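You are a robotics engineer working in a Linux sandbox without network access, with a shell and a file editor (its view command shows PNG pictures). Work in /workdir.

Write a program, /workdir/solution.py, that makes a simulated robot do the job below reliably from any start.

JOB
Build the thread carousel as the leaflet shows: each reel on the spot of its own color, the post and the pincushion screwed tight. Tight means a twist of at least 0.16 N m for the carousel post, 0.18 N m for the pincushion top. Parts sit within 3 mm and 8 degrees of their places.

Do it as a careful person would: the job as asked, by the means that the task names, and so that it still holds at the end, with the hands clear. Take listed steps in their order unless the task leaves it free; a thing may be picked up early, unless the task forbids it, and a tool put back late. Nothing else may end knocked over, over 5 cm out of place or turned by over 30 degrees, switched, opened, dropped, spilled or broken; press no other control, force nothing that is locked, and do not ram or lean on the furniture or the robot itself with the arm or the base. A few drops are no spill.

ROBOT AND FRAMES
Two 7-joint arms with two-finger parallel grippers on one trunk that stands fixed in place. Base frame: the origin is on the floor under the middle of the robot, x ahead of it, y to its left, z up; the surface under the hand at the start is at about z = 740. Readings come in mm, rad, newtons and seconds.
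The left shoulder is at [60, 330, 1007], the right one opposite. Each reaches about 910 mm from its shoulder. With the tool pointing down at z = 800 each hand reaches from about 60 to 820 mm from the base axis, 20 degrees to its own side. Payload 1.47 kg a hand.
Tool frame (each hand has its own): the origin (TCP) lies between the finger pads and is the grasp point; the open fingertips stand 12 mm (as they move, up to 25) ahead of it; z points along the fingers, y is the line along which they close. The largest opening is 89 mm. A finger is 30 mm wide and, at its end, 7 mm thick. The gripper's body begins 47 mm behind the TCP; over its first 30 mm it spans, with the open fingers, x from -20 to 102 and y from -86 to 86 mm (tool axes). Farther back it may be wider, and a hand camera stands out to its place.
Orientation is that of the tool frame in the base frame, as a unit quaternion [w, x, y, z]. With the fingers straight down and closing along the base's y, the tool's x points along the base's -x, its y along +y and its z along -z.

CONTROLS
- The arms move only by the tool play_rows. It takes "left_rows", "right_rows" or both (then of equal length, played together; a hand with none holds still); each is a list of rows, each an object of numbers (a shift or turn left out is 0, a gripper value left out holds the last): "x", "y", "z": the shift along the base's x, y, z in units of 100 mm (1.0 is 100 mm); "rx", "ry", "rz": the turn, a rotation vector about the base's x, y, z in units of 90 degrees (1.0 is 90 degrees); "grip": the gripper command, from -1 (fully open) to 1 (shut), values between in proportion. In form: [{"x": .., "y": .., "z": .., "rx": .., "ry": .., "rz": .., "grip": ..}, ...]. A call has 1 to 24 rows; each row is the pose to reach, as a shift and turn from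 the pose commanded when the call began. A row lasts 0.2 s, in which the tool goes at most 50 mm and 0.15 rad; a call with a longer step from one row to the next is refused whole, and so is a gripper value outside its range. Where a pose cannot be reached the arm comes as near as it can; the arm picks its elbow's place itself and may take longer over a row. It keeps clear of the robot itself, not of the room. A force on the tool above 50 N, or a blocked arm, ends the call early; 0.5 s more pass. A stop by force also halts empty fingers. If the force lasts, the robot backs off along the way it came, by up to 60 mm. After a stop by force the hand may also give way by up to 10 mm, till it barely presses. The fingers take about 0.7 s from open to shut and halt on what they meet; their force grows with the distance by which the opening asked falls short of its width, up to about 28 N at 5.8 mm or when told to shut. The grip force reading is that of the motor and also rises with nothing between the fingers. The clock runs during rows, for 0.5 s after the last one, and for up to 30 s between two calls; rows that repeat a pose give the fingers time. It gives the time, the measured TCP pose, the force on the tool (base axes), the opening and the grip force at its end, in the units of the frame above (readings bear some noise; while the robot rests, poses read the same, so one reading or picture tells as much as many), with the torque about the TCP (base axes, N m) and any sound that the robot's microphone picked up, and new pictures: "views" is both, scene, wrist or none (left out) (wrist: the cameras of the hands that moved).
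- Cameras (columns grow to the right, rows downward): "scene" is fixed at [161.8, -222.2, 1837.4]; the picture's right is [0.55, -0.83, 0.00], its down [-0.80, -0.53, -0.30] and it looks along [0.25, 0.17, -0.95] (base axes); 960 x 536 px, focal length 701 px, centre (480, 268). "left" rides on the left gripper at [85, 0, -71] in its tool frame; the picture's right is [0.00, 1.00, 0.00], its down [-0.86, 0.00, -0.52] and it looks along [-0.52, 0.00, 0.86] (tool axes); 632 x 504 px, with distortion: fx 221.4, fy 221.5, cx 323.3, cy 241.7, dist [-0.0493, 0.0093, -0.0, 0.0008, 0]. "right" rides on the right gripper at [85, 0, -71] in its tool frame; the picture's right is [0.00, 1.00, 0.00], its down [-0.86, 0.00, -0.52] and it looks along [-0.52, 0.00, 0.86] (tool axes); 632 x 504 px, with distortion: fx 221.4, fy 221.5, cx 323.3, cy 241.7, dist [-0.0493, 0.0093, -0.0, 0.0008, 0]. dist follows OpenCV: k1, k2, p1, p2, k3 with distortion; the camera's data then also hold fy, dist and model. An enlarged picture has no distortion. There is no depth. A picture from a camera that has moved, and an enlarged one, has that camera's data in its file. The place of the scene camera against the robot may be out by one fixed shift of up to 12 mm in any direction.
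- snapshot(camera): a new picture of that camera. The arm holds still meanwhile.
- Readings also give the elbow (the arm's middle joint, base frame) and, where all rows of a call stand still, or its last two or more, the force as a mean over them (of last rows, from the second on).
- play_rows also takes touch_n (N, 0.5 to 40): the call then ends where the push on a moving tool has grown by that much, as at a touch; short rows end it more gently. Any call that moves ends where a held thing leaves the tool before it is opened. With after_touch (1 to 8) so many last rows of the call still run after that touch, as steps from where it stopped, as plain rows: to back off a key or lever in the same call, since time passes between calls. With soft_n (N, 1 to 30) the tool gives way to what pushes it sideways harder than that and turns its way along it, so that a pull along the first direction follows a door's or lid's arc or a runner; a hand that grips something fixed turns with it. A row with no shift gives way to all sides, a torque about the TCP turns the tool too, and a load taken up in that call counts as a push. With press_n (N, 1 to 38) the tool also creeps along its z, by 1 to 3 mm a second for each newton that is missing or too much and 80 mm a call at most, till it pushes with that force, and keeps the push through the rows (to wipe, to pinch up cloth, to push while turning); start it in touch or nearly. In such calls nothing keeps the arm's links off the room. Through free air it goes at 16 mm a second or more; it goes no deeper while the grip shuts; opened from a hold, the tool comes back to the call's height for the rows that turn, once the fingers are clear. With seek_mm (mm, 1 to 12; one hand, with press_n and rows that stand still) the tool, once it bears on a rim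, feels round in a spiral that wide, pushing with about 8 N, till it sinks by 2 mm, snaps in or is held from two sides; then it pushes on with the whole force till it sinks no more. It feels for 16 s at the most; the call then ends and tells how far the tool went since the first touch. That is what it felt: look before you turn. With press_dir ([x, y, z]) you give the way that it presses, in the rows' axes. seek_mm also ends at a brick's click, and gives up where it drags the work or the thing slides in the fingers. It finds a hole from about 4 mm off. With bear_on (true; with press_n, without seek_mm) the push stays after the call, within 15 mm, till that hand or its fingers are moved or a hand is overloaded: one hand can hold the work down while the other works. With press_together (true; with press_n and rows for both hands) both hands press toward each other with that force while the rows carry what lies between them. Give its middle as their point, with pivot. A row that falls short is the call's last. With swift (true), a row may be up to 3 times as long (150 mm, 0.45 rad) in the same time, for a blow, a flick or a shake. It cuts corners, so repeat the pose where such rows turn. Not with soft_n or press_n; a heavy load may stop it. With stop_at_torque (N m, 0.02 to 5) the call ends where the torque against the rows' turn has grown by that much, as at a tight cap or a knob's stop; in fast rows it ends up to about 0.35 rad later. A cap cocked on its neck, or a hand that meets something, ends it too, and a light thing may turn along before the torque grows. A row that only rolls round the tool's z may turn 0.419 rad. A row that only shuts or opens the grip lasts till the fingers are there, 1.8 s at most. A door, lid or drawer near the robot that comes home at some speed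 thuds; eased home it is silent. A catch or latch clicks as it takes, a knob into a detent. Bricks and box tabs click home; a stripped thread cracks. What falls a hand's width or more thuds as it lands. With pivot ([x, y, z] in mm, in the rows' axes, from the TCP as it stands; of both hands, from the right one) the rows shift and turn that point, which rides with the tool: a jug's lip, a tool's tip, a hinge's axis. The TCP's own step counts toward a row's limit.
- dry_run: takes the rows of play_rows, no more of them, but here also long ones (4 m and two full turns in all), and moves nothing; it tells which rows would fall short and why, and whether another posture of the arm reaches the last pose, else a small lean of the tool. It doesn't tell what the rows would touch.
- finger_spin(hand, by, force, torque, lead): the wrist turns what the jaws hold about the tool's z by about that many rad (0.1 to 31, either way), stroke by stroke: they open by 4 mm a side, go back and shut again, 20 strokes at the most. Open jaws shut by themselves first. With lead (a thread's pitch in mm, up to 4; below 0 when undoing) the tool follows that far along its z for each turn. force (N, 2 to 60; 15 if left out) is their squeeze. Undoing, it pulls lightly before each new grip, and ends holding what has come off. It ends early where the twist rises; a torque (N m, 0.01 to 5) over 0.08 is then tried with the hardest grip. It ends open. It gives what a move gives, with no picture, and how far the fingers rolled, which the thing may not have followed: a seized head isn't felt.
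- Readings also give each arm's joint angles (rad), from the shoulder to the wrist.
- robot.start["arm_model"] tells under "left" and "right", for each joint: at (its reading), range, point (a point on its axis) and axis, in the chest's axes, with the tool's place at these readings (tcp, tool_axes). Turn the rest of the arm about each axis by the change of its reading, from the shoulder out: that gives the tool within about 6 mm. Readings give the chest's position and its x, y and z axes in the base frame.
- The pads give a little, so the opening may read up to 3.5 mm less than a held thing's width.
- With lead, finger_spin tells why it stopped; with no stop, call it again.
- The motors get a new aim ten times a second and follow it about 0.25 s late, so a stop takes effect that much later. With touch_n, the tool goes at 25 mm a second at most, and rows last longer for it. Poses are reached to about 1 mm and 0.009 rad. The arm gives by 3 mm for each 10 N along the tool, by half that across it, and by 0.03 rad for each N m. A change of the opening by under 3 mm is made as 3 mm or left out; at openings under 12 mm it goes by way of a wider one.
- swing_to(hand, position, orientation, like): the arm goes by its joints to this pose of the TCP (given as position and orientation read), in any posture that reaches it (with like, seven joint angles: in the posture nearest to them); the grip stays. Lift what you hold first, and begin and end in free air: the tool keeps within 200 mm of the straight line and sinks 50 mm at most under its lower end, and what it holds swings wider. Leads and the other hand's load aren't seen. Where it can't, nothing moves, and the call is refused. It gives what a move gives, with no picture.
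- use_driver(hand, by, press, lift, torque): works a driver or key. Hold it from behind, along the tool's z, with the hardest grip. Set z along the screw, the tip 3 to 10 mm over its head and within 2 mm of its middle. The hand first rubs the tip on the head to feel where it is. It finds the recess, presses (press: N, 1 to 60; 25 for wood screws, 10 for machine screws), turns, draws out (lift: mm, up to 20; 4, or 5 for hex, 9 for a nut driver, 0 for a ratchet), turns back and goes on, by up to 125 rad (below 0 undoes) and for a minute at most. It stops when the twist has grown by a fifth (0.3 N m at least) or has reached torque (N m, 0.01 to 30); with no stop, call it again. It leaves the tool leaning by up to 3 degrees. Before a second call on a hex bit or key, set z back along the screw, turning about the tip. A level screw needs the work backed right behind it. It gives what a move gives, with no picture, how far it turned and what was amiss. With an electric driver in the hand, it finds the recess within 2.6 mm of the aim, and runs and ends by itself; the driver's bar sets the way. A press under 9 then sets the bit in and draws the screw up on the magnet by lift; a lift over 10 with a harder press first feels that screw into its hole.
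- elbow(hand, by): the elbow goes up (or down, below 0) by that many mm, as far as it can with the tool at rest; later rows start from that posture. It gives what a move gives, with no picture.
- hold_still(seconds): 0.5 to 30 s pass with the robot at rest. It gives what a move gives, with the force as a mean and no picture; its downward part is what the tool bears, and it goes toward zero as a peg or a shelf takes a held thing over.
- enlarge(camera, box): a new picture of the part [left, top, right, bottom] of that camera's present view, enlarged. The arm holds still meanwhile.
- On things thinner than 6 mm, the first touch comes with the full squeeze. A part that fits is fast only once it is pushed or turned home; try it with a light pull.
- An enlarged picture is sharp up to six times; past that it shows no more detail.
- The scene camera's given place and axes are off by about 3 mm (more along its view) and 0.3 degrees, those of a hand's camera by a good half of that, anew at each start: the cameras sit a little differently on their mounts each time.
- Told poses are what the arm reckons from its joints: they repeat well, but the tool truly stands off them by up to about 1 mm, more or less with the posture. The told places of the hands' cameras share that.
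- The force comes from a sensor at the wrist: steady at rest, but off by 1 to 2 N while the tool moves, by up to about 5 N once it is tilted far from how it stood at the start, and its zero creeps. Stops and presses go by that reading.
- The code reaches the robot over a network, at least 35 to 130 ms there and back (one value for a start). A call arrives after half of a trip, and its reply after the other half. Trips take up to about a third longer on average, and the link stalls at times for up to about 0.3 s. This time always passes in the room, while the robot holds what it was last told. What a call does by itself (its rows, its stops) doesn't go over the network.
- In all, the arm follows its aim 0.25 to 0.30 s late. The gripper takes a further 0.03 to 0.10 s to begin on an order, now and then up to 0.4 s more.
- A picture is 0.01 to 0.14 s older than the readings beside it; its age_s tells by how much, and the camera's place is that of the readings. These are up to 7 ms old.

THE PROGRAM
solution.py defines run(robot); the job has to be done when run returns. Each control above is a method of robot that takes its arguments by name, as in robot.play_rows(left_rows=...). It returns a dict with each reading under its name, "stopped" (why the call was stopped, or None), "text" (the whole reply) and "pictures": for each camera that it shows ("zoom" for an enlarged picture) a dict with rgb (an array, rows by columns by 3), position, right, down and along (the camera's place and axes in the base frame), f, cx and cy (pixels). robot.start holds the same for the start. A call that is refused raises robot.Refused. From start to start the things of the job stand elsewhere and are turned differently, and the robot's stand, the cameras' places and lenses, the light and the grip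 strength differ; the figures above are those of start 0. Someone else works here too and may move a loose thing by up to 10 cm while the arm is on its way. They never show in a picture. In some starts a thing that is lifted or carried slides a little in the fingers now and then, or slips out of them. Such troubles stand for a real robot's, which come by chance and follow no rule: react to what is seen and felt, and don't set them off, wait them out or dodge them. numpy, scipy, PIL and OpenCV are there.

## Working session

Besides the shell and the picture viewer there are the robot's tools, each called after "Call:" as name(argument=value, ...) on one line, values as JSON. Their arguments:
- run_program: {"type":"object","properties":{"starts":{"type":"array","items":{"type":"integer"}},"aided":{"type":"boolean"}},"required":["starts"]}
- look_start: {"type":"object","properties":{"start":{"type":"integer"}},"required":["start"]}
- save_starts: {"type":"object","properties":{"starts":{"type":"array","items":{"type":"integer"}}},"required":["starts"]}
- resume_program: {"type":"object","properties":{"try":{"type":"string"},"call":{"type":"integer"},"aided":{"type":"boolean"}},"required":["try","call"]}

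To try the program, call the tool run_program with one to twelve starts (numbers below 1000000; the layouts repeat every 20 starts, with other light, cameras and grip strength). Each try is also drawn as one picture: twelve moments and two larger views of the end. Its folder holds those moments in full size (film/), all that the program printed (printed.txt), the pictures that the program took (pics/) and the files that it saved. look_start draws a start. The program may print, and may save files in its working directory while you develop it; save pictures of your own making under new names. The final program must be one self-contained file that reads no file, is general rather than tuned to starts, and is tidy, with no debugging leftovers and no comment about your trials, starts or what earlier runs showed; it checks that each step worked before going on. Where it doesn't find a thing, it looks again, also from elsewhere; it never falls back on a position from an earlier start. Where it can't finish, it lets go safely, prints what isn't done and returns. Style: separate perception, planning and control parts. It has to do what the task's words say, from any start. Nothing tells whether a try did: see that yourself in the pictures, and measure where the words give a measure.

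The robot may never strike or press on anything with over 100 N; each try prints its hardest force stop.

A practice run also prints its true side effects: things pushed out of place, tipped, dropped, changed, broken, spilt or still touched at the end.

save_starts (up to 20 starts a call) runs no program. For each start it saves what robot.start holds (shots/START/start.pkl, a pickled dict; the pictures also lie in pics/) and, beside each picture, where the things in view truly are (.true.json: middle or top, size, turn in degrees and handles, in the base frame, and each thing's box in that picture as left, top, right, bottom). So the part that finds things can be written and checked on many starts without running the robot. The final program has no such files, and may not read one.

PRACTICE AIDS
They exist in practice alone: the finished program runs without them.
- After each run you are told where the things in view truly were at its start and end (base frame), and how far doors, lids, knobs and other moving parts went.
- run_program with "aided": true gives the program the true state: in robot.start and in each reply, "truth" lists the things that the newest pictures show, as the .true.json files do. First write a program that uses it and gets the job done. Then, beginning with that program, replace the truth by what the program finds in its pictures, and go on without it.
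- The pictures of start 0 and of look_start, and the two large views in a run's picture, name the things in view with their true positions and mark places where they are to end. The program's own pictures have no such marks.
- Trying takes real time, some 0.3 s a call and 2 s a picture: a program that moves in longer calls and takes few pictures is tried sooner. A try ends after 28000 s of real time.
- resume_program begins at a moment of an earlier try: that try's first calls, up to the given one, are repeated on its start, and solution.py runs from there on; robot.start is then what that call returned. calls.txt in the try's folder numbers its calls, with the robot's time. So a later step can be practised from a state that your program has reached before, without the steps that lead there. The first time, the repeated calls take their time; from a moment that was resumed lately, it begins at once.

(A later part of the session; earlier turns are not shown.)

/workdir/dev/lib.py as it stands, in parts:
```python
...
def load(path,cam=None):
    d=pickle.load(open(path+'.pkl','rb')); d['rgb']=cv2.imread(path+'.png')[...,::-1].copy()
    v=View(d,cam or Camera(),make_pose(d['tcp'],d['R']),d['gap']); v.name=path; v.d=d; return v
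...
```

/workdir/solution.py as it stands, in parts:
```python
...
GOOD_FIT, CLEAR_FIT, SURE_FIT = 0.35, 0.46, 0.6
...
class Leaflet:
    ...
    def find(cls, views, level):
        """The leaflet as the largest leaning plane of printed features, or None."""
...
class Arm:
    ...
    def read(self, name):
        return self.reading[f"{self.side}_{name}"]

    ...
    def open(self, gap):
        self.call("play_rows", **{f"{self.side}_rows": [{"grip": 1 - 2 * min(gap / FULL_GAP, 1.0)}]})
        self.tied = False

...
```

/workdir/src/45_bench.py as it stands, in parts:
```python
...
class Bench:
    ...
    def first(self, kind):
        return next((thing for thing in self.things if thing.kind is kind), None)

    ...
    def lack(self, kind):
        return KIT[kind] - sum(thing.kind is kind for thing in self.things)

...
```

```bash
cd /workdir && ls && grep -n "seen_twice" -n src/* && sed -n 1,200p src/45_bench*
```

```text
__pycache__
dev
pics
runs
shots
solution.py
src
start0
tmp
src/45_bench.py:93:                    seen_twice = any(other.bears_out(find) for other in finds[kind])
src/45_bench.py:94:                    trusted = find.quality > SURE_FIT or not usual and (find.quality > clear or seen_twice)
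src/45_bench.py:95:                    find.thing.twice = seen_twice  # dev


# =============================================================================
# Perception: what is known of the table and of everything on it
# =============================================================================

def calibrate(views, base_pose, level):
    """How a camera truly sits, from its views of the base: (correction, base pose, rms misfit in mm)."""
    landmarks = np.array(SPOTS + [spot + (BASE_PEG_TOP - BASE_TOP) * Z for spot in SPOTS])
    sightings = []
    for view in views:
        pose, _ = search(view, BASE, [base_pose], grid(10, 2), 2)
        fit = refine(view, BASE, pose, (8, 8, 8, 0.02, 0.02, 0.05), 4)
        fit = refine(view, BASE, fit.pose, (8, 8, 8, 0.02, 0.02, 0.05), 1)
        sightings.append(transform(inverse(view.pose) @ fit.pose, landmarks))

    def unpack(values):
        place = [*(base_pose[:2, 3] + values[6:8]), level + values[8]]
        return make_pose(values[:3], rotation(values[3:6])), make_pose(place, rotation(values[9:]) @ base_pose[:3, :3])

    def misfits(values):
        correction, pose = unpack(values)
        expected = [transform(inverse(view.told @ correction) @ pose, landmarks) for view in views]
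        return np.ravel([(unit(a) - unit(b)) * np.linalg.norm(a, axis=1)[:, None] for a, b in zip(expected, sightings)])

    spreads = np.array([3, 3, 3, 0.006, 0.006, 0.006, 50, 50, 0.4, 0.002, 0.002, 0.2])
    values = least_squares(lambda values: np.concatenate([misfits(values) / 0.6, values / spreads]), np.zeros(12),
                           x_scale=spreads).x
    return *unpack(values), math.sqrt(3 * np.mean(misfits(values) ** 2))


class Bench:
    """The table, the leaflet and the parts. The base is laid out on the table's middle line."""

    def __init__(self):
        self.level, self.middle_line = TABLE_LEVEL, 0.0
        self.leaflet, self.things, self.spot_colours = None, [], None
        self.unseen = np.zeros((0, 3))

    def first(self, kind):
        return next((thing for thing in self.things if thing.kind is kind), None)

    def others(self, *excepted):
        """The leaflet and all parts but the given ones."""
        return [other for other in [self.leaflet] + self.things if other and other not in excepted]

    def obstacles(self, *excepted):
        """Points all over the known things, and those where something unseen has been touched or may be."""
        return np.vstack([other.hull() for other in self.others(*excepted)] + [self.unseen])

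    def lack(self, kind):
        return KIT[kind] - sum(thing.kind is kind for thing in self.things)

    def missing(self):
        return [kind for kind in KIT if self.lack(kind)]

    @property
    def complete(self):
        return not self.missing() and all(thing.colour for thing in self.things if thing.kind is REEL)

    def forget_loose_parts(self):
        self.things = [thing for thing in self.things if thing.carrier or thing.kind is BASE]
        self.unseen = self.unseen[:0]

    def riders(self, carrier):
        return [thing for thing in self.things if thing.rests_on(carrier)]

    def assembly(self, carrier):
        """A part together with all that is mounted on it, as one kind that looks different from every side."""
        kind, into = carrier.kind, inverse(carrier.pose)
        solids = [solid.placed(into @ thing.pose, thing.colour)
                  for thing in self.riders(carrier) for solid in thing.kind.solids]
        if kind is BASE:
            solids += [Lathe([(SPOT_RADIUS, BASE_TOP, colour), (0, BASE_TOP)], at=spot)
                       for spot, colour in zip(SPOTS, self.spot_colours)]
        return Kind(kind.name, kind.solids + solids, kind.marks, repeats=1)

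    def take_stock(self, views, clear=CLEAR_FIT):
        """Adds the parts that the views show and that are not known yet.

        Parts that are surely seen to rest in their usual way come first. Then the other ways compete with what is left,
        and a part whose fit is not above `clear` has to be seen twice.
        """
        self.leaflet = Leaflet.find(views, self.level) or self.leaflet
        self.track_base(views)
        finds = {kind: [] for kind in KIT}
        for usual in (True, False):
            for kind in self.missing():
                tips = kind.rests[:1] if usual else kind.rests[1:]
                finds[kind] += find_parts(views, kind, self.lack(kind), self.level, self.others(), tips)
                for find in best_first((find.quality, find) for find in finds[kind]):
                    find.thing.quality = find.quality  # dev
                    seen_twice = any(other.bears_out(find) for other in finds[kind])
                    trusted = find.quality > SURE_FIT or not usual and (find.quality > clear or seen_twice)
                    find.thing.twice = seen_twice  # dev
                    taken = any(other.covers(find.thing.middle) for other in self.others())
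                    if trusted and self.lack(kind) and not taken:
                        self.things.append(find.thing)
        base = self.first(BASE)
        if base and not self.spot_colours:
            self.spot_colours, self.middle_line = spot_colours(views, base), base.middle[1]
        self.name_reels(views)

    def add_strays(self, views):
        """Adds the missing parts that have fallen on the carousel or lean against it."""
        base = self.first(BASE)
        for propped in (False, True):
            for kind in self.missing():
                near = [thing for thing in self.things if flat_distance(thing.middle, base.middle) < 2 * BASE.radius]
                floors, tips = (FLOORS[:2], PROPPED) if propped else (FLOORS, kind.rests)
                for pose in find_strays(views, kind, base, near, floors, tips):
                    stray = Thing(kind, pose)
                    if self.lack(kind) and not any(thing.covers(stray.middle) for thing in self.things
                                                   if thing.kind not in (BASE, TIER)):
                        self.things.append(stray)
        self.name_reels(views)

    def track_base(self, views):
        """Finds the base anew, with what is on it. It counts as unmoved unless it fits clearly better elsewhere."""
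        base = self.first(BASE)
        if not base:
            return
        kind, others, fits = self.assembly(base), self.others(base, *self.riders(base)), []
        for view in sorted(views, key=lambda view: -view.shows(base.hull()).mean())[:3]:
            fits.append((0.08, view, refine(view, kind, base.pose, (6, 6, 0.3, 0.003, 0.003, 0.1), 5, others)))
            fits += [(0.0, view, fit_resting(view, kind, place, others))
                     for place in likely_places(view, kind.marks[0], self.level, others, 2)]
        log("  base", [(b, round(float(f.quality), 2), difference(base.pose, f.pose)[0][:2].round(1).tolist(), round(float(difference(base.pose, f.pose)[1][2]) / DEG, 1)) for b, _, f in fits])
        poses = best_first((fit.quality * math.sqrt(view.shows(transform(fit.pose, kind.hull)).mean()) + bonus,
                            fit.pose) for bonus, view, fit in fits if fit.quality > GOOD_FIT)
        base.pose = next(iter(poses), base.pose)

    def name_reels(self, views):
        reels = [thing for thing in self.things if thing.kind is REEL]
        free = [colour for colour in COLOURS if all(reel.colour != colour for reel in reels)]
        seen = {reel: thread_colour(views, reel, self.others(reel)) for reel in reels if not reel.colour}
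        seen = {reel: colour for reel, colour in seen.items() if colour}
        for reel, name in zip(seen, name_colours(seen.values(), free) if seen else ()):
            reel.colour = name

    def refit(self, view, thing, spreads, reach, turns=((0, 0, 0),), plane=(X, Y), axes=np.eye(3)):
        """Fits a known thing to a view anew, from up to `reach` off its pose. The tier is fitted with what is on it."""
        kind, step = thing.kind, max(0.5, reach / 8)
        riders = self.riders(thing) if kind is TIER else []
        kind, others = self.assembly(thing) if riders else kind, self.others(thing, *riders)
        poses = [turned(thing.pose, np.array(vector, float), thing.middle) for vector in turns]
        pose, _ = search(view, kind, poses, grid(reach, step, *plane), step, others)
        return refine(view, kind, pose, spreads, 1.5 * step, others, axes)

    def lay(self, thing):
        """Lets a loose thing come to rest on the table or on the level of the carousel that is under it."""
        tip = thing.kind.nearest_rest(lean(thing.pose))
        floor = self.level + max(floor for floor in FLOORS if floor <= max(thing.floor - self.level + 8, 0))
        yaw = azimuth(thing.pose[:3, 2 if tip else 0])
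        thing.pose = thing.kind.resting(thing.middle * [1, 1, 0] + floor * Z, tip, yaw)

    def settle(self, view, thing, reach, swing=0.0):
        """Fits a thing that rests on the table or on its carrier anew. False if it isn't there."""
        before = thing.local
        if not thing.carrier:
            self.lay(thing)
        turn = 0.35 * reach / thing.kind.size
        count = max(2, round(swing / turn)) if thing.kind.repeats or not thing.standing else 0
        spreads = (3, 3, 0.05 if thing.carrier else 0.3, 0.001, 0.001, 0.1)
        moved = self.refit(view, thing, spreads, reach, np.outer(np.arange(-count, count + 1) * turn, Z))
        stayed = self.refit(view, thing, spreads, 0)
        fit = stayed if stayed.quality > moved.quality + 0.05 else moved
        log("  settle", thing, view.name, fit.pose[:3, 3], difference(thing.pose, fit.pose)[0], round(difference(thing.pose, fit.pose)[1][2] / DEG, 1), f"{fit.edges:.2f} {fit.colours:.2f}")
        if fit.quality < GOOD_FIT:
            thing.local = before
            return False
        thing.pose = fit.pose
        if thing.carrier:
            yaw = azimuth(thing.local[:3, 0] if thing.kind.repeats else before[:3, 0])
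            thing.local = upright([*thing.local[:2, 3], before[2, 3]], yaw)
        return True

    def fit_gripped(self, view, load):
        """Fits a part in the fingers that is about as high and as tilted as it is thought to be."""
        turns = np.outer(np.arange(-16, 17, 2) * DEG if load.kind.repeats else [0], load.pose[:3, 2])
        return self.refit(view, load, (2, 2, 0.3, 0.002, 0.002, 0.05), 3, turns)

    def fit_slid(self, view, load):
        """Fits a part that may have slid along the pads and turned about the line between them."""
        axes = view.tool[:3, :3]
        plane = (unit(np.cross(axes[:, 1], load.middle - view.eye)), axes[:, 1])
        fits = [self.refit(view, load, (3, 1, 3, 0.02, 0.15, 0.05), 7, [tilt * axes[:, 1]], plane, axes)
                for tilt in np.arange(-4, 5) * 4 * DEG]
        return max(fits, key=lambda fit: fit.edges - 0.25 * np.linalg.norm(difference(load.pose, fit.pose)[1]))
```

```bash
cd /workdir && grep -n "_FIT" src/* | head -30; cat tmp/t_sv.py; cat dev/build.sh; cat dev/final.py
```

```text
src/40_finding.py:9:GOOD_FIT, CLEAR_FIT, SURE_FIT = 0.35, 0.46, 0.6
src/40_finding.py:149:        sure = [find.thing for find in finds if find.quality > SURE_FIT]
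src/40_finding.py:157:    return [find for find in finds if find.quality > GOOD_FIT]
src/40_finding.py:164:        sure = [Thing(kind, pose) for quality, pose in options if quality > SURE_FIT]
src/40_finding.py:169:                if fit.quality > GOOD_FIT:
src/40_finding.py:175:    return best_first(option for option in options if option[0] > GOOD_FIT)
src/45_bench.py:78:    def take_stock(self, views, clear=CLEAR_FIT):
src/45_bench.py:94:                    trusted = find.quality > SURE_FIT or not usual and (find.quality > clear or seen_twice)
src/45_bench.py:130:                            fit.pose) for bonus, view, fit in fits if fit.quality > GOOD_FIT)
src/45_bench.py:169:        if fit.quality < GOOD_FIT:
src/80_job.py:59:            self.bench.take_stock(views, SURE_FIT if self.steps and not count else CLEAR_FIT)
exec(open('/workdir/dev/lib.py').read())
def log(*a): pass
import ast
for run in sys.argv[1:]:
    vs=survey8(run,20); b=Bench(); t=time.time(); b.take_stock(vs)
    L=open(run+'/printed.txt').read().split('\n'); i=next(i for i,l in enumerate(L) if l.startswith('stock')); old=ast.literal_eval(L[i+1])
    bad=[(str(x),x.middle.round().tolist(),round(lean(x.pose)/DEG)) for x in b.things if not any(o[0]==str(x) and np.linalg.norm(x.middle-o[1])<6 and abs(o[2]-lean(x.pose)/DEG)<5 for o in old)]
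    print(run,round(time.time()-t),len(b.things),len(old),bad,[(str(x),round(float(x.quality),2),bool(x.twice)) for x in b.things if x.quality<0.6],flush=True)
#!/bin/bash
# build.sh [extra files...] : dev build with hooks;  build.sh final : clean build
cd /workdir
if [ "$1" = final ]; then python dev/final.py > solution.py; else cat src/*.py "$@" dev/hooks.py > solution.py; fi
python -m py_compile solution.py && wc -l solution.py
import glob,re
text=''.join(open(f).read() for f in sorted(glob.glob('/workdir/src/*.py')))
lines=[l for l in text.split('\n') if not re.match(r'\s*(log|checkpoint)\(',l) and not l.endswith('# dev')]
print(re.sub(r'\n{4,}','\n\n\n','\n'.join(lines)).rstrip())
```

```bash
cd /workdir && cat src/80_job*
```

```text
# =============================================================================
# The job
# =============================================================================

ATTEMPTS = 5
MISHAPS = (Trouble, ValueError, cv2.error)  # The last two: a picture that shows too little to be fitted.


class Job:
    """Both hands, the model of the table, and the leaflet's steps."""

    def __init__(self, robot):
        self.bench = Bench()
        self.hands = [Hand(robot, side, self.bench) for side in ("left", "right")]
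        self.steps, self.unable = [], []

    def engage(self, hand):
        """Gets the other arm out of the way, and this one into its usual posture."""
        for other in self.hands:
            if other is not hand:
                other.park()
        if abs(hand.arm.read("joint angles")[2]) > 1.3:
            log(" posture", hand.arm.read("joint angles"))
            hand.park()
            hand.wake()
        return hand

    def handiest(self, *places):
        """The hands, first the one on whose side the places lie."""
        return sorted(self.hands, key=lambda hand: -hand.sign * sum(place[1] for place in places))

    def at_work(self):
        """The hand that is over the table, or else the one that is nearer to the carousel."""
        return self.engage(min(self.handiest(self.bench.first(BASE).middle), key=lambda hand: hand.parked))

    def seat(self, step):
        return self.bench.first(step.carrier).pose @ step.place

    def search_carousel(self):
        """Looks for missing parts on and by the carousel, keeping clear of the seat that one may have slid into."""
        step = next((step for step in self.steps if not step.done), self.steps[-1])
        hand, self.bench.unseen = self.at_work(), transform(self.seat(step), step.kind.hull)
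        self.bench.add_strays(hand.look_round(self.bench.first(BASE)))
        hand.park()
        self.bench.unseen = self.bench.unseen[:0]

    def review(self):
        """Looks over the whole table; from other places as well, as long as a part is missing.

        Once work has begun a part may lie on the carousel, so a faint find counts only after a search there.
        """
        for count, shift in enumerate(SURVEY_SHIFTS):
            views = [view for hand in self.hands for view in self.engage(hand).survey(shift)]
            before = list(self.bench.things)  # dev
            if not count:
                self.bench.forget_loose_parts()
            self.bench.take_stock(views, SURE_FIT if self.steps and not count else CLEAR_FIT)
            if self.steps and self.bench.missing():
                self.search_carousel()
            log("stock", [k.name for k in self.bench.missing()], views[0].name)
            log([(str(t), t.middle.round().tolist(), round(lean(t.pose) / DEG), round(float(getattr(t, 'quality', 0)), 2)) for t in self.bench.things if not t.carrier and not any(o.kind is t.kind and np.linalg.norm(o.middle - t.middle) < 8 for o in before)])
            if self.bench.complete:
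                return

    def persist(self, action):
        """Does an action. After a trouble it frees the hands, looks over the table anew and tries again."""
        for attempt in range(1, ATTEMPTS + 1):
            try:
                if attempt > 1:
                    for hand in sorted(self.hands, key=lambda hand: hand.parked):
                        hand.withdraw()
                    self.review()
                return action()
            except MISHAPS as trouble:
                print(f"Trouble: {trouble}.")
        raise Trouble(f"{ATTEMPTS} attempts have failed")

    def prepare(self):
        """Finds the parts, and calibrates the hands' cameras on the base."""
        if not self.bench.things:
            for hand in self.hands:
                hand.wake()
            self.review()
        if not self.bench.first(BASE):
            raise Trouble("the base is not to be seen")
        for hand in self.hands[::-1]:
            self.engage(hand).calibrate()
        self.steps = leaflet_steps(self.bench.spot_colours)

    def loose_parts(self, step):
        return [thing for thing in self.bench.things
                if thing.kind is step.kind and thing.colour == step.colour and not thing.carrier]

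    def fetch(self, step):
        """Takes the part for a step from the table, and returns the hand that holds it."""
        part = next(iter(self.loose_parts(step)), None)
        if not part:
            raise Trouble(f"no {step} is to be seen")
        if not part.standing and not any(self.engage(hand).stand_up(part) for hand in self.handiest(part.middle)):
            raise Trouble(f"neither hand can stand the {part} up")
        for hand in sorted(self.handiest(part.middle, self.seat(step)[:3, 3]), key=lambda hand: hand in self.unable):
            if self.engage(hand).pick(part):
                return hand
        raise Trouble(f"neither hand can get at the {part}")

    def mount(self, step):
        """Brings a part to its place. If one hand can't reach that, the next attempt goes to the other."""
        hand, self.unable = self.fetch(step), []
        try:
            hand.mount(step)
        except OutOfReach:
            self.unable = [hand]
            raise

    def screw(self, step):
        """Screws a part that stands on its thread tight. The post's wide foot gives more twist than its collar."""
        if step.kind is POST:
            self.at_work().spin_post(step)
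            twists = (self.engage(hand).tighten_post(step.part, hold)
                      for hold in (FOOT, COLLAR) for hand in self.handiest(step.part.middle))
            twist = next((twist for twist in twists if twist is not None), 0.0)
        else:
            twist = self.at_work().screw_top(step)
        if twist < step.twist + TWIST_MARGIN / 2:
            raise Trouble(f"the {step} has taken a twist of only {twist:.2f} N m")

    def confirm(self, step):
        """Checks that the step's part is in its place, and strikes it off if it isn't."""
        if not self.at_work().sees_seated(step):
            self.bench.things.remove(step.part)
            step.part = None
        return bool(step.part)

    def look_in_seat(self, step):
        """Looks whether a part that is missing, or seems to lie over its seat, has slipped into that seat."""
        strays = [thing for thing in self.loose_parts(step) if flat_distance(thing.middle, self.seat(step)[:3, 3]) < 6]
        if strays or step.kind in self.bench.missing():
            place = shifted(step.place, THREAD_START * Z) if step.twist else step.place
            step.part = Thing(step.kind, place, step.colour, self.bench.first(step.carrier))
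            self.bench.things = [thing for thing in self.bench.things if thing not in strays] + [step.part]
            if not self.confirm(step):
                self.bench.things += strays

    def do(self, step):
        """Does what is left of a step, and checks it."""
        checkpoint(self, step)
        if not step.part:
            self.look_in_seat(step)
        if not step.part:
            self.mount(step)
        if step.twist:
            self.screw(step)
        if not self.confirm(step):
            raise Trouble(f"the {step} is not in its place")
        step.done = True

    def build(self):
        """Goes through the leaflet. The tier is squared before the pincushion clamps it, and checked afterwards."""
        tier = next(step for step in self.steps if step.kind is TIER)
        for step in self.steps:
            if step.kind is PINCUSHION:
                checkpoint(self, step)
                with suppress(Trouble):
                    self.persist(lambda: self.at_work().square(tier))
            if not step.done:
                self.persist(partial(self.do, step))
        tier.done = abs(self.persist(lambda: self.at_work().measure_skew(tier))) < MOST_SKEW

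    def finish(self):
        """Puts down whatever is still held, parks the hands, and tells what is left undone."""
        for hand in sorted(self.hands, key=lambda hand: hand.parked):
            for attempt in range(1, ATTEMPTS + 1):
                try:
                    if hand.load and attempt == ATTEMPTS:
                        hand.let_go(hand.load.pose)
                    hand.withdraw()
                    break
                except MISHAPS as trouble:
                    print(f"Trouble: {trouble}.")
        undone = [str(step) for step in self.steps if not step.done] if self.steps else ["the whole carousel"]
        print(f"NOT done: {', '.join(undone)}." if undone else "The carousel is built.")


def run(robot):
    job = Job(robot)
    try:
        job.persist(job.prepare)
        job.build()
    except Trouble as trouble:
        print(f"Giving up: {trouble}.")
    finally:
        job.finish()
```

```bash
cd /workdir && cp -r src tmp/src_055 && python - <<'EOF'
p='src/45_bench.py'
s=open(p).read()
s=s.replace('''        Parts that are surely seen to rest in their usual way come first. Then the other ways compete with what is left,
        and a part whose fit is not above `clear` has to be seen twice.
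''','''        Parts that are surely seen to rest in their usual way come first. Then the other ways compete with what is left,
        and a part's fit has to be above `clear`, or not far under it if the part is seen twice.
''')
s=s.replace('''                    trusted = find.quality > SURE_FIT or not usual and (find.quality > clear or seen_twice)
''','''                    needed = SURE_FIT if usual else clear - seen_twice * (CLEAR_FIT - GOOD_FIT)
''')
s=s.replace('''                    if trusted and self.lack(kind) and not taken:
''','''                    if find.quality > needed and self.lack(kind) and not taken:
''')
open(p,'w').write(s)
EOF
dev/build.sh final && python dev/lint.py; grep -n "log(\|checkpoint\|# dev\|truth\|open(" solution.py; cp solution.py tmp/solution_final_1.py
```

```text
2207 solution.py
once: ['run']
undefined: set()
573:            soft = cv2.GaussianBlur(np.log(self.image + 0.2), (0, 0), blur)
1563:    def open(self, gap):
1569:        self.open(0)
1733:        self.arm.open(gap)
1777:        self.arm.open(self.arm.gap + RELEASE_PLAY + 2)
1837:            self.arm.open(self.held_width + RELEASE_PLAY)
1844:            self.arm.open(self.arm.gap + RELEASE_PLAY)
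1916:            self.arm.open(self.arm.gap + RELEASE_PLAY)
1974:            self.arm.open(self.arm.gap + play)
1981:        self.arm.open(COLLAR.gap)
2001:        self.arm.open(hold.gap)
2017:        self.arm.open(top.kind.grip[0] + 18)
```

Call:
run_program(starts=[100,101,102,103,104,105])

```text
start 100: the program ran to its end; ended at 912 s after 660 calls; force stops 0; side effects: none; picture: runs/056_start100/film.png
truly, at the start (base frame, mm): quilting thread reel middle [309.0, 149.0, 763.0], turned 75.0 degrees; quilting thread reel middle [318.0, 232.0, 763.0], turned -160.0 degrees; quilting thread reel middle [597.0, -3.0, 763.0], turned -96.0 degrees; quilting thread reel middle [490.0, 245.0, 763.0], turned -105.0 degrees; quilting thread reel middle [595.0, 115.0, 763.0], turned 108.0 degrees; quilting thread reel middle [419.0, 112.0, 763.0], turned 150.0 degrees; quilting thread reel middle [255.0, 326.0, 763.0], turned 91.0 degrees; quilting thread reel middle [392.0, 205.0, 763.0], turned -23.0 degrees; upper tier middle [458.0, -273.0, 751.0], turned -88.0 degrees; brass thimble middle [321.0, 86.0, 751.0], turned -130.0 degrees; wound bobbin middle [275.0, -348.0, 746.0], turned 22.0 degrees; wound bobbin middle [360.0, -287.0, 746.0], turned -101.0 degrees; brass thimble middle [511.0, 134.0, 751.0], turned 144.0 degrees; wound bobbin middle [279.0, -245.0, 746.0], turned 97.0 degrees; wound bobbin middle [586.0, -244.0, 746.0], turned -73.0 degrees; ribbon roll middle [414.0, -524.0, 750.0], turned 158.0 degrees
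truly, at the end (base frame, mm): quilting thread reel middle [351.0, -50.0, 787.0], turned -177.0 degrees; quilting thread reel middle [372.0, -102.0, 787.0], turned 154.0 degrees; quilting thread reel middle [425.0, -124.0, 787.0], turned 168.0 degrees; quilting thread reel middle [478.0, -103.0, 787.0], turned -177.0 degrees; quilting thread reel middle [499.0, -50.0, 787.0], turned 156.0 degrees; quilting thread reel middle [477.0, 2.0, 787.0], turned -173.0 degrees; quilting thread reel middle [425.0, 23.0, 787.0], turned 162.0 degrees; quilting thread reel middle [373.0, 2.0, 787.0], turned -107.0 degrees; upper tier middle [425.0, -50.0, 860.0], turned -91.0 degrees; brass thimble middle [380.0, -50.0, 867.0], turned -142.0 degrees; wound bobbin middle [448.0, -12.0, 862.0], turned 57.0 degrees; wound bobbin middle [404.0, -11.0, 862.0], turned -64.0 degrees; brass thimble middle [469.0, -51.0, 867.0], turned 119.0 degrees; wound bobbin middle [402.0, -88.0, 862.0], turned 108.0 degrees; wound bobbin middle [447.0, -89.0, 862.0], turned -49.0 degrees; ribbon roll middle [425.0, -50.0, 881.0], turned -131.0 degrees
Trouble: the blue reel is not where it was.
The carousel is built.

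start 101: the program ran to its end; ended at 921 s after 698 calls; force stops 0; side effects: none; picture: runs/056_start101/film.png
truly, at the start (base frame, mm): quilting thread reel middle [476.0, 185.0, 763.0], turned -138.0 degrees; quilting thread reel middle [323.0, 186.0, 763.0], turned -102.0 degrees; quilting thread reel middle [252.0, 298.0, 763.0], turned 42.0 degrees; quilting thread reel middle [384.0, 218.0, 763.0], turned 149.0 degrees; quilting thread reel middle [262.0, 213.0, 763.0], turned 123.0 degrees; quilting thread reel middle [341.0, 304.0, 763.0], turned 173.0 degrees; quilting thread reel middle [454.0, 325.0, 763.0], turned 139.0 degrees; quilting thread reel middle [582.0, 92.0, 763.0], turned 118.0 degrees; upper tier middle [440.0, -227.0, 751.0], turned 116.0 degrees; brass thimble middle [556.0, -237.0, 751.0], turned 132.0 degrees; wound bobbin middle [503.0, -465.0, 746.0], turned -143.0 degrees; wound bobbin middle [299.0, -197.0, 746.0], turned 107.0 degrees; brass thimble middle [594.0, -121.0, 751.0], turned 27.0 degrees; wound bobbin middle [543.0, -343.0, 746.0], turned 166.0 degrees; wound bobbin middle [406.0, -351.0, 746.0], turned 153.0 degrees; ribbon roll middle [251.0, -330.0, 750.0], turned -111.0 degrees
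truly, at the end (base frame, mm): quilting thread reel middle [350.0, -1.0, 787.0], turned -41.0 degrees; quilting thread reel middle [372.0, -54.0, 787.0], turned 174.0 degrees; quilting thread reel middle [424.0, -75.0, 787.0], turned -7.0 degrees; quilting thread reel middle [477.0, -53.0, 787.0], turned 76.0 degrees; quilting thread reel middle [499.0, -1.0, 787.0], turned 171.0 degrees; quilting thread reel middle [476.0, 51.0, 787.0], turned -174.0 degrees; quilting thread reel middle [424.0, 73.0, 787.0], turned 162.0 degrees; quilting thread reel middle [372.0, 51.0, 787.0], turned 83.0 degrees; upper tier middle [425.0, -1.0, 860.0], turned 150.0 degrees; brass thimble middle [469.0, -2.0, 867.0], turned -168.0 degrees; wound bobbin middle [402.0, -40.0, 862.0], turned -83.0 degrees; wound bobbin middle [447.0, -40.0, 862.0], turned 118.0 degrees; brass thimble middle [380.0, -1.0, 867.0], turned 50.0 degrees; wound bobbin middle [447.0, 37.0, 862.0], turned -158.0 degrees; wound bobbin middle [403.0, 37.0, 862.0], turned -160.0 degrees; ribbon roll middle [425.0, -1.0, 881.0], turned -122.0 degrees
Trouble: something is in the way of the post.
Trouble: the upper tier is not where it was.
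The carousel is built.

start 102: the program ran to its end; ended at 869 s after 654 calls; force stops 0; side effects: none; picture: runs/056_start102/film.png
truly, at the start (base frame, mm): quilting thread reel middle [657.0, 276.0, 763.0], turned 63.0 degrees; quilting thread reel middle [368.0, 492.0, 763.0], turned 54.0 degrees; quilting thread reel middle [628.0, 334.0, 763.0], turned -108.0 degrees; quilting thread reel middle [329.0, 220.0, 763.0], turned -42.0 degrees; quilting thread reel middle [615.0, 98.0, 763.0], turned -172.0 degrees; quilting thread reel middle [673.0, 423.0, 763.0], turned -163.0 degrees; quilting thread reel middle [372.0, 433.0, 763.0], turned 122.0 degrees; quilting thread reel middle [287.0, 354.0, 763.0], turned -146.0 degrees; upper tier middle [597.0, -104.0, 751.0], turned 143.0 degrees; brass thimble middle [415.0, -182.0, 751.0], turned 109.0 degrees; wound bobbin middle [439.0, -143.0, 746.0], turned 175.0 degrees; wound bobbin middle [474.0, -314.0, 746.0], turned -105.0 degrees; brass thimble middle [465.0, -253.0, 751.0], turned -20.0 degrees; wound bobbin middle [626.0, 32.0, 746.0], turned 31.0 degrees; wound bobbin middle [622.0, -304.0, 746.0], turned -64.0 degrees; ribbon roll middle [306.0, 39.0, 750.0], turned 113.0 degrees
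truly, at the end (base frame, mm): quilting thread reel middle [401.0, 150.0, 787.0], turned -11.0 degrees; quilting thread reel middle [422.0, 97.0, 787.0], turned 118.0 degrees; quilting thread reel middle [474.0, 76.0, 787.0], turned 175.0 degrees; quilting thread reel middle [527.0, 98.0, 787.0], turned -81.0 degrees; quilting thread reel middle [549.0, 150.0, 787.0], turned -104.0 degrees; quilting thread reel middle [527.0, 202.0, 787.0], turned 146.0 degrees; quilting thread reel middle [475.0, 224.0, 787.0], turned 142.0 degrees; quilting thread reel middle [423.0, 202.0, 787.0], turned 128.0 degrees; upper tier middle [475.0, 150.0, 860.0], turned 150.0 degrees; brass thimble middle [519.0, 151.0, 867.0], turned 133.0 degrees; wound bobbin middle [497.0, 189.0, 862.0], turned -151.0 degrees; wound bobbin middle [453.0, 189.0, 862.0], turned -44.0 degrees; brass thimble middle [431.0, 150.0, 867.0], turned 15.0 degrees; wound bobbin middle [453.0, 111.0, 862.0], turned 32.0 degrees; wound bobbin middle [498.0, 112.0, 862.0], turned 70.0 degrees; ribbon roll middle [475.0, 150.0, 881.0], turned 138.0 degrees
Trouble: the right hand was stopped: stopped in row 10 (right hand): the held thing left the tool; the commanded pose is now the measured one.
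The carousel is built.

start 103: the program ran to its end; ended at 815 s after 612 calls; force stops 0; side effects: none; picture: runs/056_start103/film.png
truly, at the start (base frame, mm): quilting thread reel middle [337.0, 291.0, 763.0], turned 107.0 degrees; quilting thread reel middle [605.0, 165.0, 763.0], turned -149.0 degrees; quilting thread reel middle [458.0, 282.0, 763.0], turned 137.0 degrees; quilting thread reel middle [284.0, 179.0, 763.0], turned -78.0 degrees; quilting thread reel middle [358.0, -251.0, 763.0], turned 179.0 degrees; quilting thread reel middle [271.0, 111.0, 763.0], turned -179.0 degrees; quilting thread reel middle [532.0, 206.0, 763.0], turned 144.0 degrees; quilting thread reel middle [618.0, -62.0, 763.0], turned -177.0 degrees; upper tier middle [467.0, -320.0, 751.0], turned -83.0 degrees; brass thimble middle [237.0, 4.0, 751.0], turned 86.0 degrees; wound bobbin middle [397.0, -494.0, 746.0], turned -116.0 degrees; wound bobbin middle [410.0, -566.0, 746.0], turned 20.0 degrees; brass thimble middle [405.0, -452.0, 751.0], turned 82.0 degrees; wound bobbin middle [303.0, -279.0, 746.0], turned 82.0 degrees; wound bobbin middle [264.0, -232.0, 746.0], turned -139.0 degrees; ribbon roll middle [272.0, -441.0, 750.0], turned 42.0 degrees
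truly, at the end (base frame, mm): quilting thread reel middle [352.0, -100.0, 787.0], turned -170.0 degrees; quilting thread reel middle [373.0, -152.0, 787.0], turned 119.0 degrees; quilting thread reel middle [425.0, -173.0, 787.0], turned 53.0 degrees; quilting thread reel middle [478.0, -152.0, 787.0], turned -30.0 degrees; quilting thread reel middle [499.0, -100.0, 787.0], turned -169.0 degrees; quilting thread reel middle [478.0, -48.0, 787.0], turned -131.0 degrees; quilting thread reel middle [425.0, -25.0, 787.0], turned 107.0 degrees; quilting thread reel middle [373.0, -47.0, 787.0], turned 133.0 degrees; upper tier middle [425.0, -100.0, 860.0], turned -89.0 degrees; brass thimble middle [470.0, -99.0, 867.0], turned 99.0 degrees; wound bobbin middle [402.0, -139.0, 862.0], turned -69.0 degrees; wound bobbin middle [402.0, -62.0, 862.0], turned 92.0 degrees; brass thimble middle [380.0, -100.0, 867.0], turned 132.0 degrees; wound bobbin middle [447.0, -61.0, 862.0], turned 95.0 degrees; wound bobbin middle [448.0, -138.0, 862.0], turned -139.0 degrees; ribbon roll middle [425.0, -100.0, 881.0], turned 2.0 degrees
The carousel is built.

start 104: the program ran to its end; ended at 792 s after 612 calls; force stops 0; side effects: none; picture: runs/056_start104/film.png
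truly, at the start (base frame, mm): quilting thread reel middle [499.0, 316.0, 763.0], turned -180.0 degrees; quilting thread reel middle [547.0, 209.0, 763.0], turned -72.0 degrees; quilting thread reel middle [277.0, 507.0, 763.0], turned 156.0 degrees; quilting thread reel middle [337.0, 295.0, 763.0], turned -33.0 degrees; quilting thread reel middle [230.0, 125.0, 763.0], turned -59.0 degrees; quilting thread reel middle [265.0, 36.0, 763.0], turned -80.0 degrees; quilting thread reel middle [354.0, 496.0, 763.0], turned -39.0 degrees; quilting thread reel middle [414.0, 385.0, 763.0], turned -36.0 degrees; upper tier middle [444.0, -193.0, 751.0], turned 103.0 degrees; brass thimble middle [254.0, -279.0, 751.0], turned -142.0 degrees; wound bobbin middle [252.0, -177.0, 746.0], turned 133.0 degrees; wound bobbin middle [288.0, 113.0, 746.0], turned 174.0 degrees; brass thimble middle [453.0, -85.0, 751.0], turned 157.0 degrees; wound bobbin middle [333.0, -246.0, 746.0], turned -141.0 degrees; wound bobbin middle [602.0, -239.0, 746.0], turned 47.0 degrees; ribbon roll middle [250.0, -375.0, 750.0], turned 138.0 degrees
truly, at the end (base frame, mm): quilting thread reel middle [350.0, 50.0, 787.0], turned -96.0 degrees; quilting thread reel middle [372.0, -2.0, 787.0], turned -156.0 degrees; quilting thread reel middle [425.0, -24.0, 787.0], turned 35.0 degrees; quilting thread reel middle [477.0, -2.0, 787.0], turned -115.0 degrees; quilting thread reel middle [499.0, 50.0, 787.0], turned -82.0 degrees; quilting thread reel middle [477.0, 102.0, 787.0], turned -45.0 degrees; quilting thread reel middle [425.0, 124.0, 787.0], turned -39.0 degrees; quilting thread reel middle [373.0, 103.0, 787.0], turned -132.0 degrees; upper tier middle [425.0, 50.0, 860.0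], turned 150.0 degrees; brass thimble middle [380.0, 50.0, 867.0], turned -106.0 degrees; wound bobbin middle [402.0, 11.0, 862.0], turned 145.0 degrees; wound bobbin middle [402.0, 89.0, 862.0], turned -138.0 degrees; brass thimble middle [469.0, 50.0, 867.0], turned -179.0 degrees; wound bobbin middle [447.0, 88.0, 862.0], turned -141.0 degrees; wound bobbin middle [447.0, 11.0, 862.0], turned 83.0 degrees; ribbon roll middle [425.0, 50.0, 881.0], turned 126.0 degrees
The carousel is built.

start 105: the program ran to its end; ended at 831 s after 644 calls; force stops 0; side effects: none; picture: runs/056_start105/film.png
truly, at the start (base frame, mm): quilting thread reel middle [602.0, 272.0, 763.0], turned -132.0 degrees; quilting thread reel middle [543.0, 122.0, 763.0], turned -69.0 degrees; quilting thread reel middle [263.0, 258.0, 763.0], turned -85.0 degrees; quilting thread reel middle [340.0, 129.0, 763.0], turned -130.0 degrees; quilting thread reel middle [606.0, 74.0, 763.0], turned 101.0 degrees; quilting thread reel middle [350.0, 281.0, 763.0], turned -60.0 degrees; quilting thread reel middle [251.0, 148.0, 763.0], turned 88.0 degrees; quilting thread reel middle [567.0, -2.0, 763.0], turned 167.0 degrees; upper tier middle [559.0, -484.0, 751.0], turned 34.0 degrees; brass thimble middle [402.0, 114.0, 751.0], turned -81.0 degrees; wound bobbin middle [242.0, -99.0, 746.0], turned -2.0 degrees; wound bobbin middle [531.0, -209.0, 746.0], turned 74.0 degrees; brass thimble middle [278.0, -141.0, 751.0], turned 140.0 degrees; wound bobbin middle [240.0, -471.0, 746.0], turned 20.0 degrees; wound bobbin middle [261.0, -296.0, 746.0], turned 5.0 degrees; ribbon roll middle [336.0, -204.0, 750.0], turned 80.0 degrees
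truly, at the end (base frame, mm): quilting thread reel middle [351.0, -50.0, 787.0], turned -47.0 degrees; quilting thread reel middle [372.0, -102.0, 787.0], turned -141.0 degrees; quilting thread reel middle [424.0, -124.0, 787.0], turned -144.0 degrees; quilting thread reel middle [477.0, -102.0, 787.0], turned -178.0 degrees; quilting thread reel middle [498.0, -49.0, 787.0], turned 145.0 degrees; quilting thread reel middle [477.0, 2.0, 787.0], turned -48.0 degrees; quilting thread reel middle [424.0, 24.0, 787.0], turned 149.0 degrees; quilting thread reel middle [372.0, 3.0, 787.0], turned 95.0 degrees; upper tier middle [425.0, -50.0, 860.0], turned 91.0 degrees; brass thimble middle [381.0, -50.0, 867.0], turned -105.0 degrees; wound bobbin middle [404.0, -89.0, 862.0], turned -14.0 degrees; wound bobbin middle [448.0, -88.0, 862.0], turned 98.0 degrees; brass thimble middle [469.0, -49.0, 867.0], turned 178.0 degrees; wound bobbin middle [447.0, -11.0, 862.0], turned 105.0 degrees; wound bobbin middle [402.0, -12.0, 862.0], turned 42.0 degrees; ribbon roll middle [425.0, -50.0, 881.0], turned 97.0 degrees
The carousel is built.
```

View /workdir/runs/056_start100/film.png

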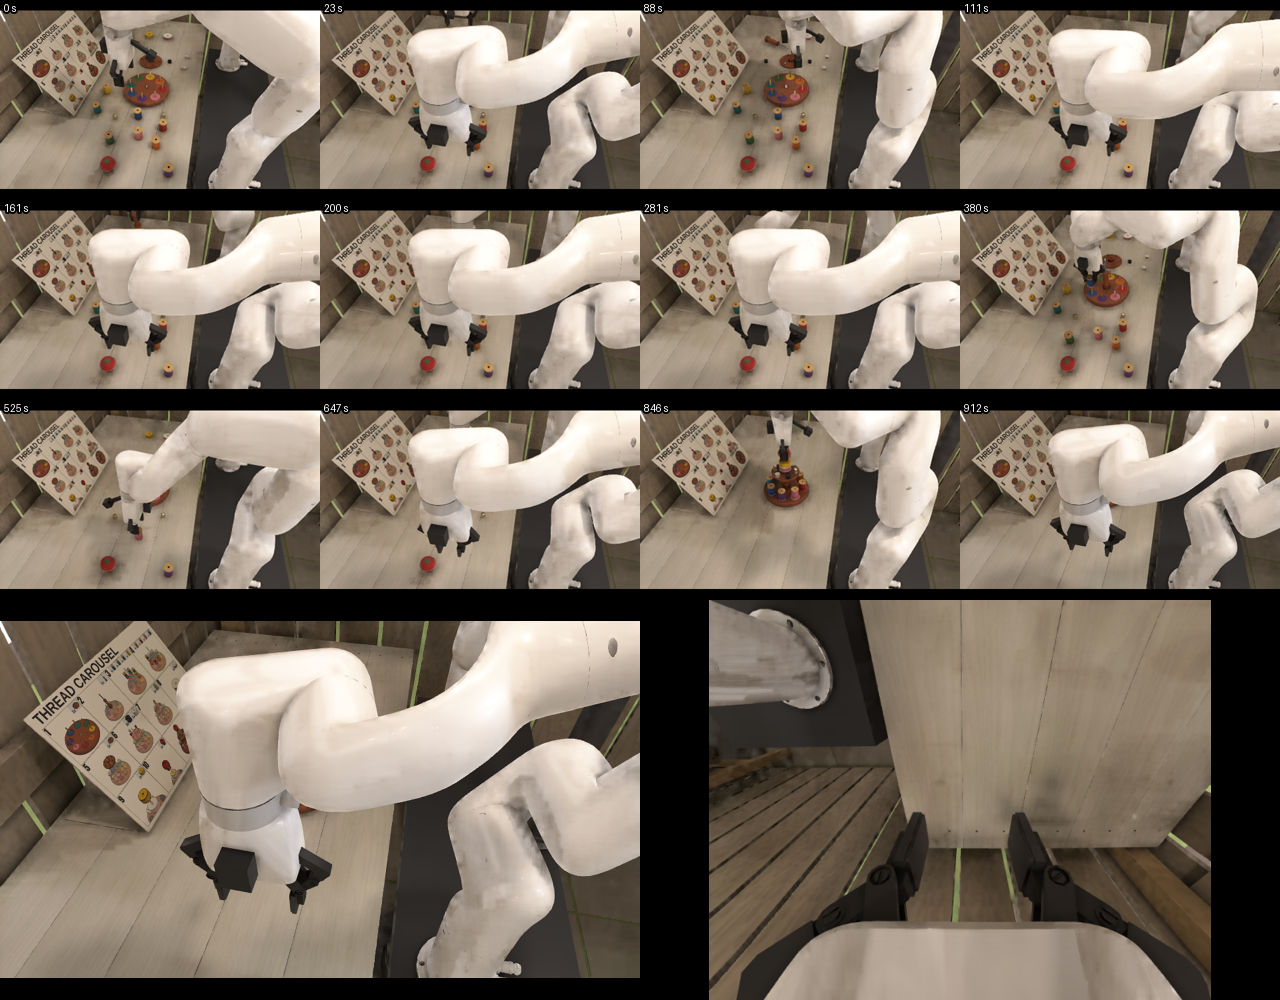

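```bash
cd /workdir && ls runs/056_start100 runs/056_start100/film && tail -c 1500 runs/056_start100/calls.txt
```

```text
runs/056_start100:
calls.txt
film
film.png
pics
printed.txt
solution.py

runs/056_start100/film:
00_0s.png
01_23s.png
02_88s.png
03_111s.png
04_161s.png
05_200s.png
06_281s.png
07_380s.png
08_525s.png
09_647s.png
10_846s.png
11_912s.png
rge
591 797.1 s enlarge
592 798.3 s play_rows
593 799.6 s play_rows
594 801.3 s play_rows
595 803.3 s play_rows
596 804.4 s play_rows
597 805.5 s play_rows
598 805.6 s enlarge
599 805.9 s dry_run
600 807.2 s play_rows
601 807.3 s enlarge
602 807.5 s enlarge
603 808.0 s enlarge
604 811.7 s play_rows
605 811.9 s dry_run
606 813.2 s play_rows
607 815.1 s play_rows
608 815.3 s enlarge
609 818.0 s play_rows
610 819.8 s play_rows
611 820.0 s enlarge
612 820.2 s dry_run
613 821.6 s play_rows
614 824.5 s play_rows
615 825.6 s play_rows
616 825.7 s enlarge
617 826.2 s enlarge
618 826.5 s enlarge
619 827.6 s play_rows
620 828.9 s play_rows
621 830.6 s play_rows
622 832.3 s play_rows
623 833.4 s play_rows
624 836.4 s play_rows
625 838.3 s play_rows
626 842.4 s play_rows
627 846.5 s play_rows
628 847.5 s play_rows
629 850.8 s play_rows
630 852.6 s play_rows
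631 856.7 s play_rows
632 860.8 s play_rows
633 861.9 s play_rows
634 865.2 s play_rows
635 867.1 s play_rows
636 871.2 s play_rows
637 875.3 s play_rows
638 876.4 s play_rows
639 879.6 s play_rows
640 881.5 s play_rows
641 886.0 s play_rows
642 890.0 s play_rows
643 891.2 s play_rows
644 894.5 s play_rows
645 896.3 s play_rows
646 898.0 s play_rows
647 899.1 s play_rows
648 900.4 s play_rows
649 900.5 s enlarge
650 900.8 s dry_run
651 902.0 s play_rows
652 902.1 s enlarge
653 902.2 s enlarge
654 902.6 s enlarge
655 904.6 s play_rows
656 905.8 s play_rows
657 908.7 s play_rows
658 909.8 s elbow
659 910.8 s play_rows
660 912.3 s elbow
```

```bash
cd /workdir && for s in 100 101 102 103 104 105; do ls runs/056_start$s/pics | grep png | tail -5 | tr '\n' ' '; echo; done; cat dev/mont.py; sed -n '/def screw_top/,/^    def [a-z_]*(self.*):$/p' solution.py | head -60; sed -n '/def sees_seated/,/^    def measure/p' solution.py | head -60
```

```text
666_zoom.png 699_zoom.png 702_zoom.png 703_zoom.png 704_zoom.png 
706_zoom.png 738_zoom.png 741_zoom.png 742_zoom.png 743_zoom.png 
662_zoom.png 695_zoom.png 698_zoom.png 699_zoom.png 700_zoom.png 
619_zoom.png 651_zoom.png 654_zoom.png 655_zoom.png 656_zoom.png 
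620_zoom.png 653_zoom.png 656_zoom.png 657_zoom.png 658_zoom.png 
650_zoom.png 682_zoom.png 685_zoom.png 686_zoom.png 687_zoom.png 
import sys
from PIL import Image, ImageDraw
import os
out=sys.argv[1]; cols=int(sys.argv[2]); w=int(sys.argv[3]); fs=sys.argv[4:]
ims=[Image.open(f).convert('RGB') for f in fs]
h=max(int(i.height*w/i.width) for i in ims)
M=Image.new('RGB',(w*cols,h*((len(ims)+cols-1)//cols)))
for k,(f,i) in enumerate(zip(fs,ims)):
    i=i.resize((w,int(i.height*w/i.width)),Image.LANCZOS)
    ImageDraw.Draw(i).text((3,3),os.path.basename(f)[:-4],fill=(0,0,255))
    M.paste(i,((k%cols)*w,(k//cols)*h))
M.save(out)
    def screw_top(self, step):
        """Runs the pincushion down to just short of its seat, and takes it home in brisk turns, which don't judder."""
        top = step.part
        self.run_down(step, TOP_THREAD - 1.5, 18, most_torque=0.12)
        top.local = step.place
        self.grip_for_stroke(top)
        left, angle, twist = STROKE, 1.85, 0.0
        while angle < left and twist < step.twist + TWIST_MARGIN:
            self.arm.turn(angle, self.arm.aim[:3, 3], FAST_ROLL)
            twist, left = self.twist(top.middle), left - angle
            angle = 0.7 if twist < 0.1 else 0.35
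        self.arm.open(top.kind.grip[0] + 18)
        self.arm.move(shifted(self.arm.aim, 60 * Z))
        return twist


# =============================================================================
# The job
# =============================================================================

ATTEMPTS = 5
MISHAPS = (Trouble, ValueError, cv2.error)  # The last two: a picture that shows too little to be fitted.


class Job:
    """Both hands, the model of the table, and the leaflet's steps."""

    def __init__(self, robot):
    def sees_seated(self, step):
        """Whether the step's part is to be seen in its place: from here, or else from other sides."""
        part, expected = step.part, step.part.local
        for roll in (None, -1.5, 0.0, 1.5):
            if roll is not None and self.look_from(part, 220, roll):
                self.sight(self.bench.first(TIER if step.carrier is TIER else BASE))
            if (self.bench.settle(self.arm.look(part.hull(), 10), part, 4, 20 * DEG)
                    and flat_distance(part.local[:3, 3], step.place[:3, 3]) < 2):
                return True
            part.local = expected
        return False

    def measure_skew(self, step):
```

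```bash
cd /workdir && F=""; for s in 100 101 102 103 104 105; do for p in $(ls runs/056_start$s/pics | grep png | tail -4 | head -2); do cp runs/056_start$s/pics/$p tmp/e_${s}_$p; F="$F tmp/e_${s}_$p"; done; done; python dev/mont.py tmp/end_056.png 4 400 $F; python -c "
import json;print(json.load(open('runs/056_start100/pics/699_zoom.json')))"
```

```text
{'position': [505.5, -79.7, 1085.7], 'right': [-0.3478, -0.9376, -0.0032], 'down': [-0.8036, 0.2963, 0.5163], 'along': [-0.483, 0.1821, -0.8565], 'f': 1191.4, 'cx': 320.4, 'cy': 265.5, 'age_s': 0.114}
```

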